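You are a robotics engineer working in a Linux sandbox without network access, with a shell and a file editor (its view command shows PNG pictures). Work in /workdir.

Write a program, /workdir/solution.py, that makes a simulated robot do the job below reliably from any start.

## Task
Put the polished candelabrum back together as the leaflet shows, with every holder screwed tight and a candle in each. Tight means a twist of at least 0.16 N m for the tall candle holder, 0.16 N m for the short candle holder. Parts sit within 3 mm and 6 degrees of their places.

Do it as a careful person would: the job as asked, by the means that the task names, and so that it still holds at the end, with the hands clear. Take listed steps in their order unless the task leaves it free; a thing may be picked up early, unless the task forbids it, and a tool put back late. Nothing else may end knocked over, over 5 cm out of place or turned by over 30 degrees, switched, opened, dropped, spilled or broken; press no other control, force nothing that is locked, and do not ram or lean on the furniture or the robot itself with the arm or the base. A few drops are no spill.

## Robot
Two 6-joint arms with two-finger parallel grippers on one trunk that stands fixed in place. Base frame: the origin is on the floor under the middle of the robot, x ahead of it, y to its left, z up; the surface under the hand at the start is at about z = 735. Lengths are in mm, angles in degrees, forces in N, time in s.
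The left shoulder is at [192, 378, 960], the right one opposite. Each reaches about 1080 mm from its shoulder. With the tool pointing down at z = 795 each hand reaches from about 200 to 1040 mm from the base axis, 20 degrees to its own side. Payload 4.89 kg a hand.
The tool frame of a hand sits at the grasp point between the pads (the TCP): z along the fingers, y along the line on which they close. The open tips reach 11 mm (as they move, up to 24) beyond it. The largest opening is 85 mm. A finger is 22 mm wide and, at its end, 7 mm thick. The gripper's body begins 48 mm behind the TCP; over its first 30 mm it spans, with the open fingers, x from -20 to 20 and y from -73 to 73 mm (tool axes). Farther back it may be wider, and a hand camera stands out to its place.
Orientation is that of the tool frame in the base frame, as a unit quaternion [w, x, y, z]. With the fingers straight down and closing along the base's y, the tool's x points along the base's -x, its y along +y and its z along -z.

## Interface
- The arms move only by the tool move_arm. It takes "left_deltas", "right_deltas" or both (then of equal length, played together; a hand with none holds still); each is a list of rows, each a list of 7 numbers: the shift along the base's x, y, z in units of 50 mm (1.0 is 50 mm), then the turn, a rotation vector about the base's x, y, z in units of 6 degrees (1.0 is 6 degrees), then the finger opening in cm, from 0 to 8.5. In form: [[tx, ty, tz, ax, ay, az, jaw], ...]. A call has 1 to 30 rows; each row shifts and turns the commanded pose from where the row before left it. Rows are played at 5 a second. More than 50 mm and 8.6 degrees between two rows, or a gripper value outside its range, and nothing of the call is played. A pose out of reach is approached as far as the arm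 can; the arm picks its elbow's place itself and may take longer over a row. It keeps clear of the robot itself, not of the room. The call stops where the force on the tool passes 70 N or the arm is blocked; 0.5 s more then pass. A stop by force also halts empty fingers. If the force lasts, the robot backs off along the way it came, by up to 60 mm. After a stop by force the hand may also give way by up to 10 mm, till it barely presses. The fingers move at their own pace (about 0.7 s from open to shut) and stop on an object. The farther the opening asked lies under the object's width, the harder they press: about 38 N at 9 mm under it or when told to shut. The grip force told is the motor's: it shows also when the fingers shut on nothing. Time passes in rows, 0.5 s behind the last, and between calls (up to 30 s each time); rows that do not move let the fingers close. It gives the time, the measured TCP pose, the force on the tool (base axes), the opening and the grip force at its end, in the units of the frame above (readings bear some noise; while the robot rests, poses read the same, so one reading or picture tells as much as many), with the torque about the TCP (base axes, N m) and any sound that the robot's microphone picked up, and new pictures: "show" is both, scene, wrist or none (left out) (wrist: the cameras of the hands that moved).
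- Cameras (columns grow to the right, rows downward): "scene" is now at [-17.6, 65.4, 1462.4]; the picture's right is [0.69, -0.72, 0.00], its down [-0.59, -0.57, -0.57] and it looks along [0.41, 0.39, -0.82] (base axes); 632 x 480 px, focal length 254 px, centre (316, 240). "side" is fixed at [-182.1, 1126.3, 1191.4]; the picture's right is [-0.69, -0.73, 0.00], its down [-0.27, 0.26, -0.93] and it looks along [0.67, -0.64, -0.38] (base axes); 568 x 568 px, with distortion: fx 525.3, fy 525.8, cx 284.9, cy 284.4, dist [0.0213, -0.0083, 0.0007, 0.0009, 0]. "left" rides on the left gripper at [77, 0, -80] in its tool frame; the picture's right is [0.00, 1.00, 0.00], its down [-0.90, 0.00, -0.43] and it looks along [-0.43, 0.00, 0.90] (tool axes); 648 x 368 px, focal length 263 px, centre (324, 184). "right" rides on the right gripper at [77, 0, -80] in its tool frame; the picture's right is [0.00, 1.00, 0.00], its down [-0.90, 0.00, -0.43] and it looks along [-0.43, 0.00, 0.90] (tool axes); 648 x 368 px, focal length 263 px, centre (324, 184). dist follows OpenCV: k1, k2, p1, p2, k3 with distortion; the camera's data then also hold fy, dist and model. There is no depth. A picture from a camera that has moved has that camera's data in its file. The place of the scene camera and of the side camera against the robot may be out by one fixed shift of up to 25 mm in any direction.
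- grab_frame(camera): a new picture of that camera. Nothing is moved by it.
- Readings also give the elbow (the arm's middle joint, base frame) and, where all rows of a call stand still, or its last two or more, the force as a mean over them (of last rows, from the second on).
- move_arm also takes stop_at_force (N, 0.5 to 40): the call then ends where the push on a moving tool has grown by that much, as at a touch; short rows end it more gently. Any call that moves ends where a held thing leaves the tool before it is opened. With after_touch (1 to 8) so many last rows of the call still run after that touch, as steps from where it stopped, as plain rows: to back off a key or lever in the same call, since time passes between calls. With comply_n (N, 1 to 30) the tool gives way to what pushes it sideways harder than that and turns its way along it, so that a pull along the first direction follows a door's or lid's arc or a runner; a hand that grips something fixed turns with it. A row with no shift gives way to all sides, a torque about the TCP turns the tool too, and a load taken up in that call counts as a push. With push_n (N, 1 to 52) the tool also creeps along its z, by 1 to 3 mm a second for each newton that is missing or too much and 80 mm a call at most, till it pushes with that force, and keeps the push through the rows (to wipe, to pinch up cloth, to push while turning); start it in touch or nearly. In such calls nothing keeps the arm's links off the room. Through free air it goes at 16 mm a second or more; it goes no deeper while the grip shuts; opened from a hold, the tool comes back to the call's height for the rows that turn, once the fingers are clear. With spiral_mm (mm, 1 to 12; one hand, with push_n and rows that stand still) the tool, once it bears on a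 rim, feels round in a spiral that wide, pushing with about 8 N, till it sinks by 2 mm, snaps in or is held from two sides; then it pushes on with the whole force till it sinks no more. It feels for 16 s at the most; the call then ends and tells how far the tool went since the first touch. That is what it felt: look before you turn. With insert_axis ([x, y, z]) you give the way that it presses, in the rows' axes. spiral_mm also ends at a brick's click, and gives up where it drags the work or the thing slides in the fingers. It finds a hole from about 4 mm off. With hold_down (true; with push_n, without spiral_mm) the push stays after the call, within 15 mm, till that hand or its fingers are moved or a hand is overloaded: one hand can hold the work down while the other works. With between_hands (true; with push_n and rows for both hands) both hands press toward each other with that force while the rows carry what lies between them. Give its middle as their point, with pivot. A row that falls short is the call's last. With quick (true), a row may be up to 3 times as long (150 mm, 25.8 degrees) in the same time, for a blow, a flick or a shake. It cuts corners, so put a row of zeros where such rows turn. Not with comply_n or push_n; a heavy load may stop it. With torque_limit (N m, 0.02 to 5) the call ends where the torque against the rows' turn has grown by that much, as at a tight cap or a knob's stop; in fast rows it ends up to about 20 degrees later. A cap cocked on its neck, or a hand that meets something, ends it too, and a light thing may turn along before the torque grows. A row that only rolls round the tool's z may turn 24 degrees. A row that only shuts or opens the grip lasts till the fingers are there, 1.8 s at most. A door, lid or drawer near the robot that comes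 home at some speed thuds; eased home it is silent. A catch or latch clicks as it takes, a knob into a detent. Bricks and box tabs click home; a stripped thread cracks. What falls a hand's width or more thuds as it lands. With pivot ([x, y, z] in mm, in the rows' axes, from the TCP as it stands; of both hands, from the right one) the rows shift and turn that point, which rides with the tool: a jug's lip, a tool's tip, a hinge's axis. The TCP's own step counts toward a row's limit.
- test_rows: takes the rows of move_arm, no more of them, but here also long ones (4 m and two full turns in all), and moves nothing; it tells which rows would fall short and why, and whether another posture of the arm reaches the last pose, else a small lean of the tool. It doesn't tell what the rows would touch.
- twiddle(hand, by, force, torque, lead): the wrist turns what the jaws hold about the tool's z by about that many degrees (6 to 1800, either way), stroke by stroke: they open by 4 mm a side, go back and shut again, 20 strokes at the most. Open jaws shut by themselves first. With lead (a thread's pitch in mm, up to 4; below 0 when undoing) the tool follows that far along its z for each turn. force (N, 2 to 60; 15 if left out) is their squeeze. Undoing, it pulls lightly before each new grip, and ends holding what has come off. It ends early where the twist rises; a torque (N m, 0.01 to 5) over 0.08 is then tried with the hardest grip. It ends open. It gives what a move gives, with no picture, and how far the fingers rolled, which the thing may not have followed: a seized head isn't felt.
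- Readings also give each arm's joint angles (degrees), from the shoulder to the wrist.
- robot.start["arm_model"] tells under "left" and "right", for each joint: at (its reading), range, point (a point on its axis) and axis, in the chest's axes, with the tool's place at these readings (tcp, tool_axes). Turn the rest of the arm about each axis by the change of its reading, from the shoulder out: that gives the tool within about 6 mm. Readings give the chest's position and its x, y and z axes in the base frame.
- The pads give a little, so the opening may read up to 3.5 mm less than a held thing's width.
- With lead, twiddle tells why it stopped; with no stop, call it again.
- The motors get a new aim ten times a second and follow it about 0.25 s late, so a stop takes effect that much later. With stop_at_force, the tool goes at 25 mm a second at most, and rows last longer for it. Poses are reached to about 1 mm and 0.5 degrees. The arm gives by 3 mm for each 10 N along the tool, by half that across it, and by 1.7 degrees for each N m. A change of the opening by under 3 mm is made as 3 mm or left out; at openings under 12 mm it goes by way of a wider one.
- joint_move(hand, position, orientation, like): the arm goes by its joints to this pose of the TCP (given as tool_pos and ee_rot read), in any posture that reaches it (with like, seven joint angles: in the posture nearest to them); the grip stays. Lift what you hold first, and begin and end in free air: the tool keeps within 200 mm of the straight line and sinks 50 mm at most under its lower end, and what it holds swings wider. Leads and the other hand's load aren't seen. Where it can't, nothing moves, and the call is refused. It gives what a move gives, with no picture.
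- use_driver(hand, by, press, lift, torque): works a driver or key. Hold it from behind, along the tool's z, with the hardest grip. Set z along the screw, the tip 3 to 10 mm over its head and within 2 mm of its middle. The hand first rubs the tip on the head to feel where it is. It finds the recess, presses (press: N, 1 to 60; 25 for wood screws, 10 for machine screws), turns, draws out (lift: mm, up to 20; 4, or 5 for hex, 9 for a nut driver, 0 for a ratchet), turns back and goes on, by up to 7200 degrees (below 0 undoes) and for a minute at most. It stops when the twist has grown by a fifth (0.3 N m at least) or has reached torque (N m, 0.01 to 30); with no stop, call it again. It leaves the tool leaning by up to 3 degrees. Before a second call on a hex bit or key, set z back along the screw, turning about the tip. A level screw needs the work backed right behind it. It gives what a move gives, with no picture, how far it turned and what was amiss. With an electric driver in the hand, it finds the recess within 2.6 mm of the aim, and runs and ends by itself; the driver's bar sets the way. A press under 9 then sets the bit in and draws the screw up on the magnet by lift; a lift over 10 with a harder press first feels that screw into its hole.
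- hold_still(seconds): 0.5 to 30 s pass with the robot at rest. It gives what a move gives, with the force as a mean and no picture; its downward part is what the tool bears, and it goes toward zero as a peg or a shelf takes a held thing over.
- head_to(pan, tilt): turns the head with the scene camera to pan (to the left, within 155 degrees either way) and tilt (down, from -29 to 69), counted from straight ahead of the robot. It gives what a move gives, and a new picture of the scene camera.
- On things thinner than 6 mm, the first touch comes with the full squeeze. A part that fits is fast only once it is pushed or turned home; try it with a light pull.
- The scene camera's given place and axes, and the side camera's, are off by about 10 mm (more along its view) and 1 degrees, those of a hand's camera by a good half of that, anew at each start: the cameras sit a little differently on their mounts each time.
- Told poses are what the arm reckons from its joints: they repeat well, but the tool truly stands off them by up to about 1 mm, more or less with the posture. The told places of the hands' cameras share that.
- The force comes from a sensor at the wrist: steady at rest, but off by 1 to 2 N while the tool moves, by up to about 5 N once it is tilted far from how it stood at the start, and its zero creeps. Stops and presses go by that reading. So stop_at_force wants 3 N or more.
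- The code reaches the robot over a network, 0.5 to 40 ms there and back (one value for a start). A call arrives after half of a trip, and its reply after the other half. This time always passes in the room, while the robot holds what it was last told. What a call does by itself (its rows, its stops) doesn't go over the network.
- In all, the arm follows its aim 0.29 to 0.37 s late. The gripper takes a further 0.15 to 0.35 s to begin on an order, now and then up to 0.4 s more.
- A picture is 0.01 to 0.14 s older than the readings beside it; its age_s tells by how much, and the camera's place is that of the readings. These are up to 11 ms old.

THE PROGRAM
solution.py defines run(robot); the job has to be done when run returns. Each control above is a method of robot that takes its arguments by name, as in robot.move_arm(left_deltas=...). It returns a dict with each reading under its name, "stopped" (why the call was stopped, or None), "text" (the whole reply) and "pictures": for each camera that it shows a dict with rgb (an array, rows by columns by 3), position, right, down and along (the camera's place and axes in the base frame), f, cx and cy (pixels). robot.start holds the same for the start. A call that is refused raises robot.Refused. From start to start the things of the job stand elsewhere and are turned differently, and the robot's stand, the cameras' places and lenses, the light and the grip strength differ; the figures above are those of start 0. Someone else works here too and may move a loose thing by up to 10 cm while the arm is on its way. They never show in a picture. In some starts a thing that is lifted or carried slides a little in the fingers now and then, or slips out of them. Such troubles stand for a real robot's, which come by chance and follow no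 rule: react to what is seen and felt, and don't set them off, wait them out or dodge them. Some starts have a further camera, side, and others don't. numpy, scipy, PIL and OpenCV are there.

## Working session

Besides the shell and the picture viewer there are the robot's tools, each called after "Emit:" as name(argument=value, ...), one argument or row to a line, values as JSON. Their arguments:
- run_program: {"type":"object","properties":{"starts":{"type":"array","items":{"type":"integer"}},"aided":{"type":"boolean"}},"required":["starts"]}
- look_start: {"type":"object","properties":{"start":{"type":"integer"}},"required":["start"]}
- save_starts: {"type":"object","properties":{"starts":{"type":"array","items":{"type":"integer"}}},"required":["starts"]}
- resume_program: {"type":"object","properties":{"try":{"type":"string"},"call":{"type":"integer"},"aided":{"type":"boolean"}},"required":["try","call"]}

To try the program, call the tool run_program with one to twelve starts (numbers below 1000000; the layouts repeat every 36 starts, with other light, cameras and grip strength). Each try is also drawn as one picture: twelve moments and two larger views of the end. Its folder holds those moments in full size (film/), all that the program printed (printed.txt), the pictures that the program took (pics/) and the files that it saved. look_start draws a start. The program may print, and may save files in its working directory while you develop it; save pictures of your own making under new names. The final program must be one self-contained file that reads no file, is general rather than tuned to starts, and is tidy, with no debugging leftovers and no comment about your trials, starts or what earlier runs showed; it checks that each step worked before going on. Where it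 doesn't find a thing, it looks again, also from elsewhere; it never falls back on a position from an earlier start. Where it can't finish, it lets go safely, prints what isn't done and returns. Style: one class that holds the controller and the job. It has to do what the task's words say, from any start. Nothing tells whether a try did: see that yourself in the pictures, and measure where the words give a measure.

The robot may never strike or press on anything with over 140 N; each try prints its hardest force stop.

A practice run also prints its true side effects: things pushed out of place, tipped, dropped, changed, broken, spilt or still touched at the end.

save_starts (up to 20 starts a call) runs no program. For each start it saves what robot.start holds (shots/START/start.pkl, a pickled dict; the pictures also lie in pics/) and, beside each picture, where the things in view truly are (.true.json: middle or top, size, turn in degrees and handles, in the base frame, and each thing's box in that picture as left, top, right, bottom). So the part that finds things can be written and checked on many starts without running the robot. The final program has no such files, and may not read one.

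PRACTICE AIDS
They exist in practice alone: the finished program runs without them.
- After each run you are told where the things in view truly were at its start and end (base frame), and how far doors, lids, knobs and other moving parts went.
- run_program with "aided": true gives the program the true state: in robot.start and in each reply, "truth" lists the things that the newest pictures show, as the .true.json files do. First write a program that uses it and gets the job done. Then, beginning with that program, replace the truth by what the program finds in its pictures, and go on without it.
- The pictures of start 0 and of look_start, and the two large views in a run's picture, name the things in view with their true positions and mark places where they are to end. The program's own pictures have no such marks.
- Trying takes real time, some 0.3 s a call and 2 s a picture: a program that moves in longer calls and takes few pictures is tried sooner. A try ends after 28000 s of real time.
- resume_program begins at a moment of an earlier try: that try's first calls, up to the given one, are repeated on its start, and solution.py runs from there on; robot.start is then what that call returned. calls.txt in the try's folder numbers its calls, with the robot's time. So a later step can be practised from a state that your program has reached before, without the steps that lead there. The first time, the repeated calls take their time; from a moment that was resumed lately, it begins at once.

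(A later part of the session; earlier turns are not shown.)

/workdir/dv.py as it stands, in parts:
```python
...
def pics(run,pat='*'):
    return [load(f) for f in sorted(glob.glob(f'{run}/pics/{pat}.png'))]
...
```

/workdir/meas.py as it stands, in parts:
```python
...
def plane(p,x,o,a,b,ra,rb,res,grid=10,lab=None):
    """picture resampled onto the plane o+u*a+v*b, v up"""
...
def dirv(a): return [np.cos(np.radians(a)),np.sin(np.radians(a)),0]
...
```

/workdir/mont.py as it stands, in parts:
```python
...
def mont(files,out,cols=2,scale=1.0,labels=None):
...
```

View /workdir/v/a.png

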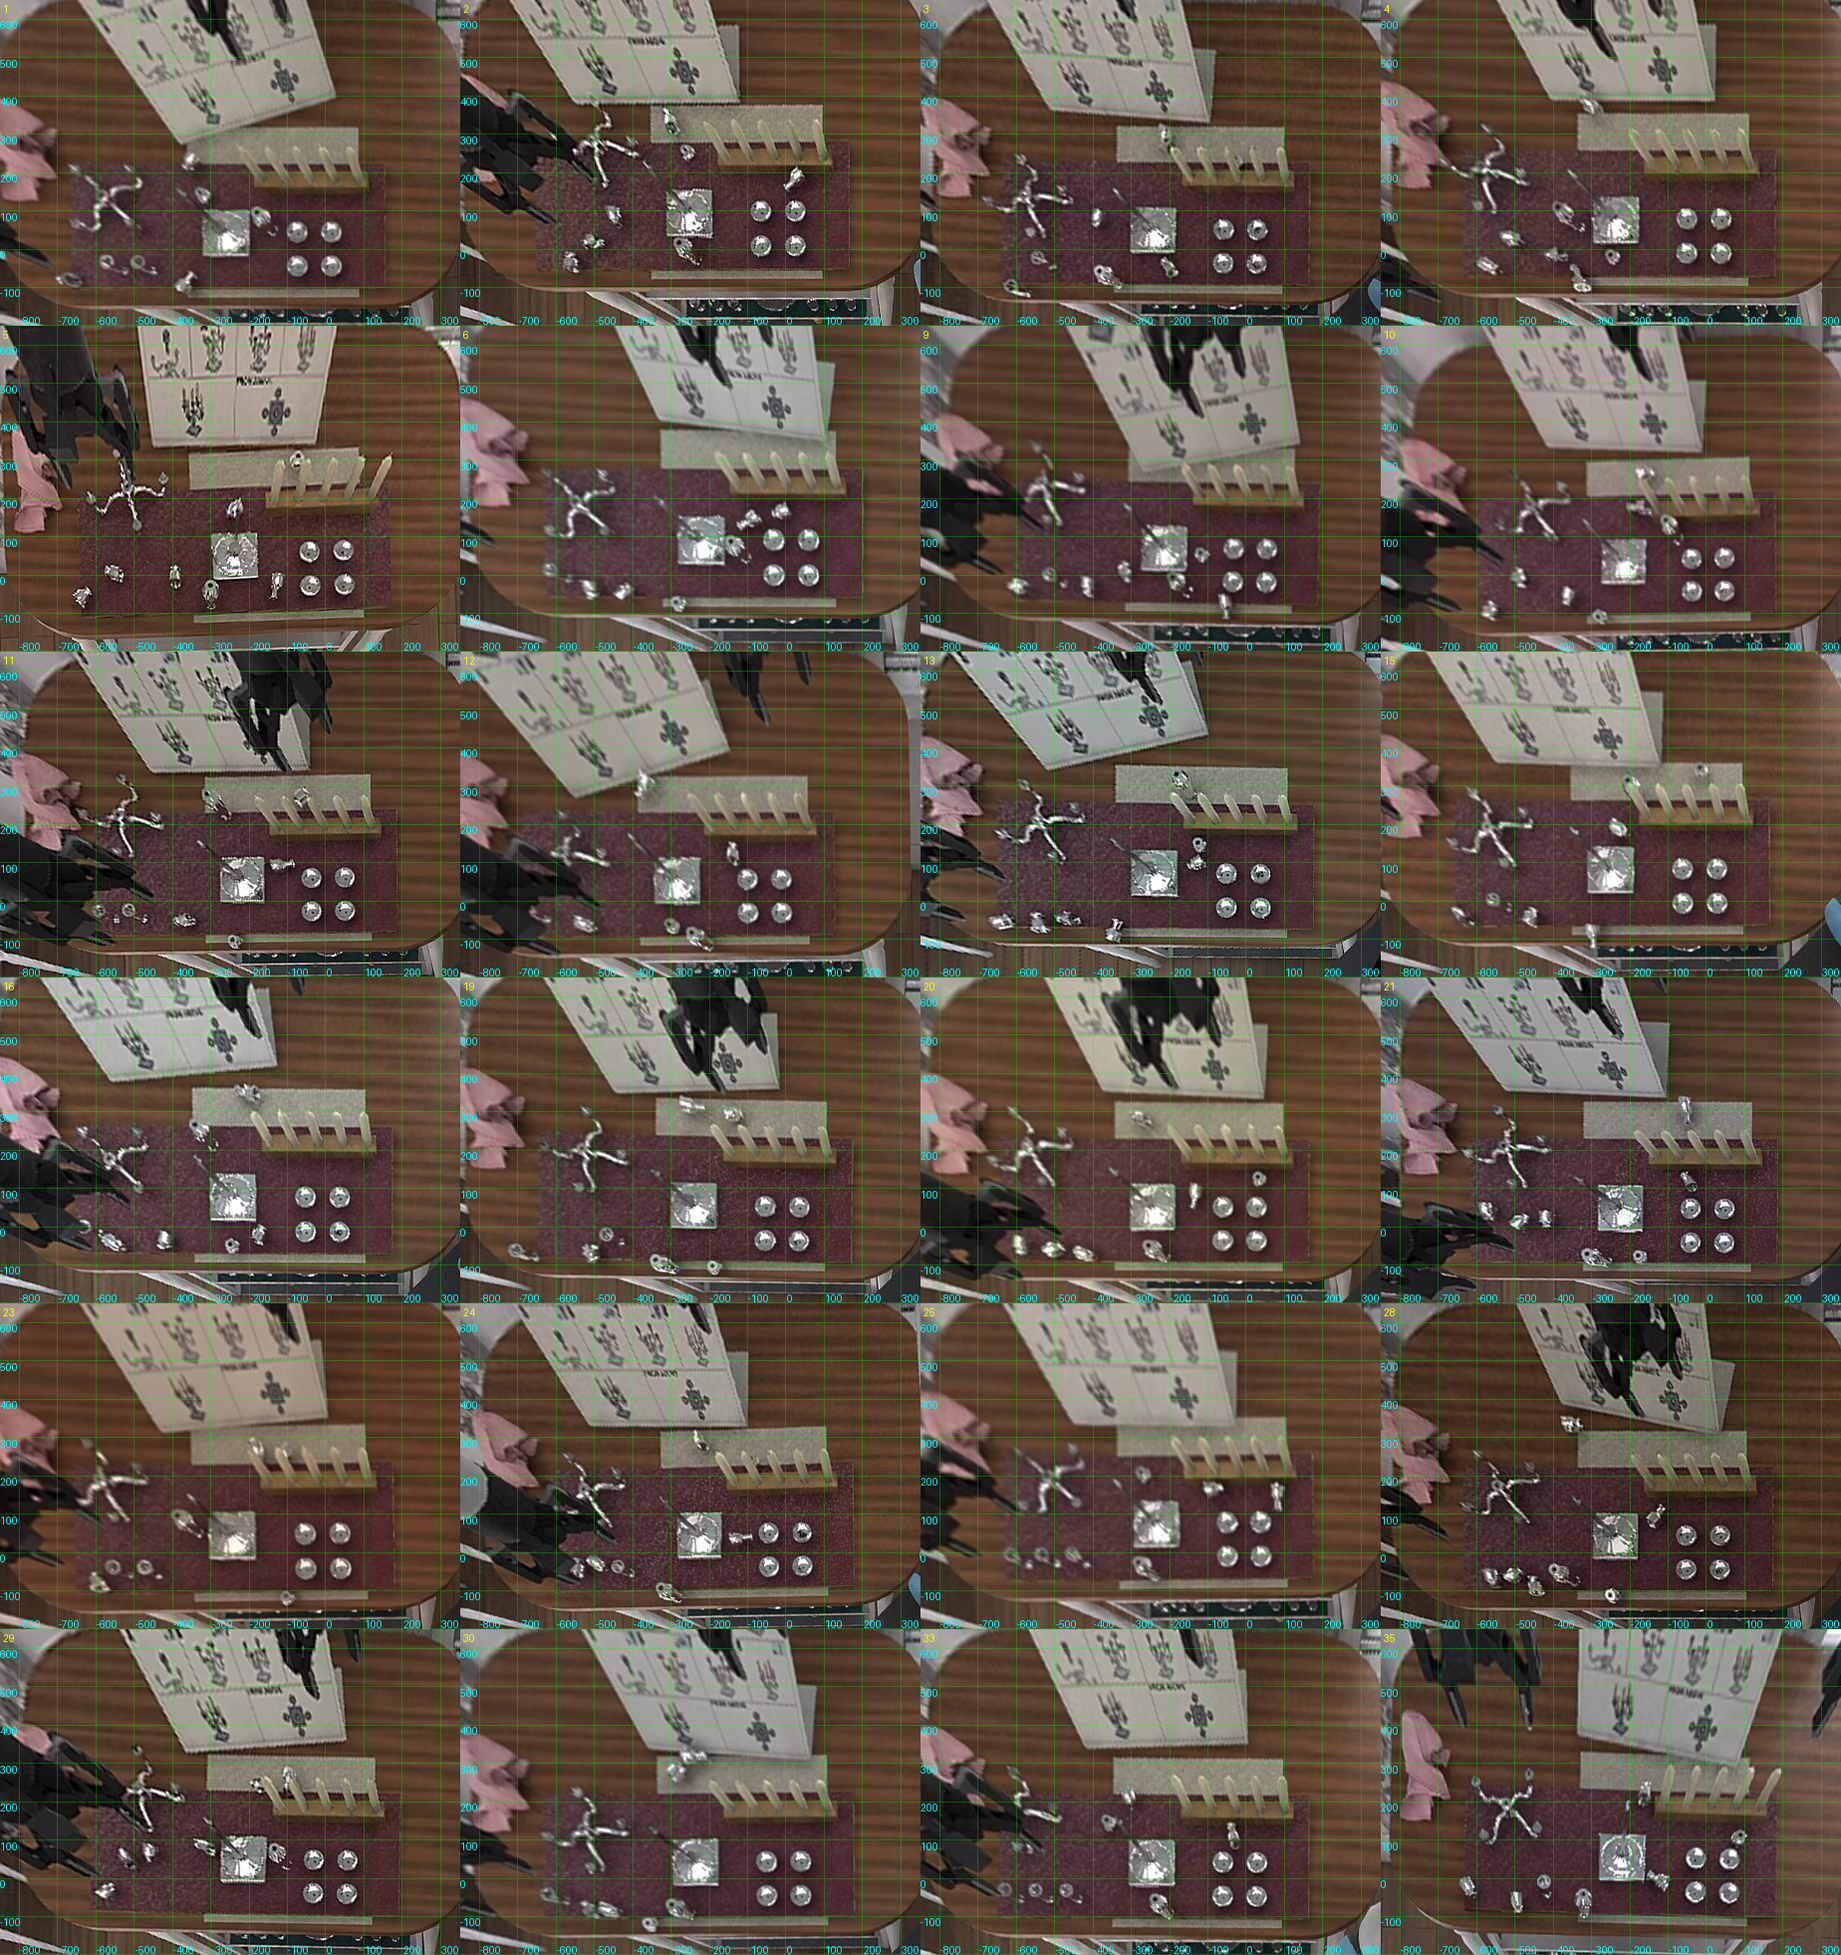

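```bash
cd /workdir; cat > m5.py <<'E'
from meas import *
from scipy.optimize import least_squares
P={p['name'][:3]:p for p in pics('runs/006_start5')}; Q={p['name'][:3]:p for p in pics('runs/004_start5')}
xr=np.array([-0.84,-3.82,6.8,-0.07,0.21,-0.3]); xl=np.array([2.3,-3.2,2.4,-0.77,0,0.35])
I=[plane(P['007'],xr,[0,0,743],dirv(-90),dirv(0),(100,500),(480,880),.8,20),
 plane(P['034'],xr,[0,0,735],dirv(-90),dirv(0),(100,500),(700,1100),.8,20),
 plane(Q['012'],xl,[0,0,743],dirv(-90),dirv(0),(-420,-20),(460,860),.8,20),
 plane(Q['010'],xl,[0,0,735],dirv(-90),dirv(0),(-480,-80),(660,1060),.8,20),
 plane(P['060'],xl,[0,190,0],dirv(0),Z,(800,1200),(700,1100),.8,20),
 plane(P['005'],xr,[0,0,735],dirv(-90),dirv(0),(100,500),(460,860),.8,20)]
mont(I,'v/a.png',3)
E
python3 m5.py
```

```text
(no output)
```

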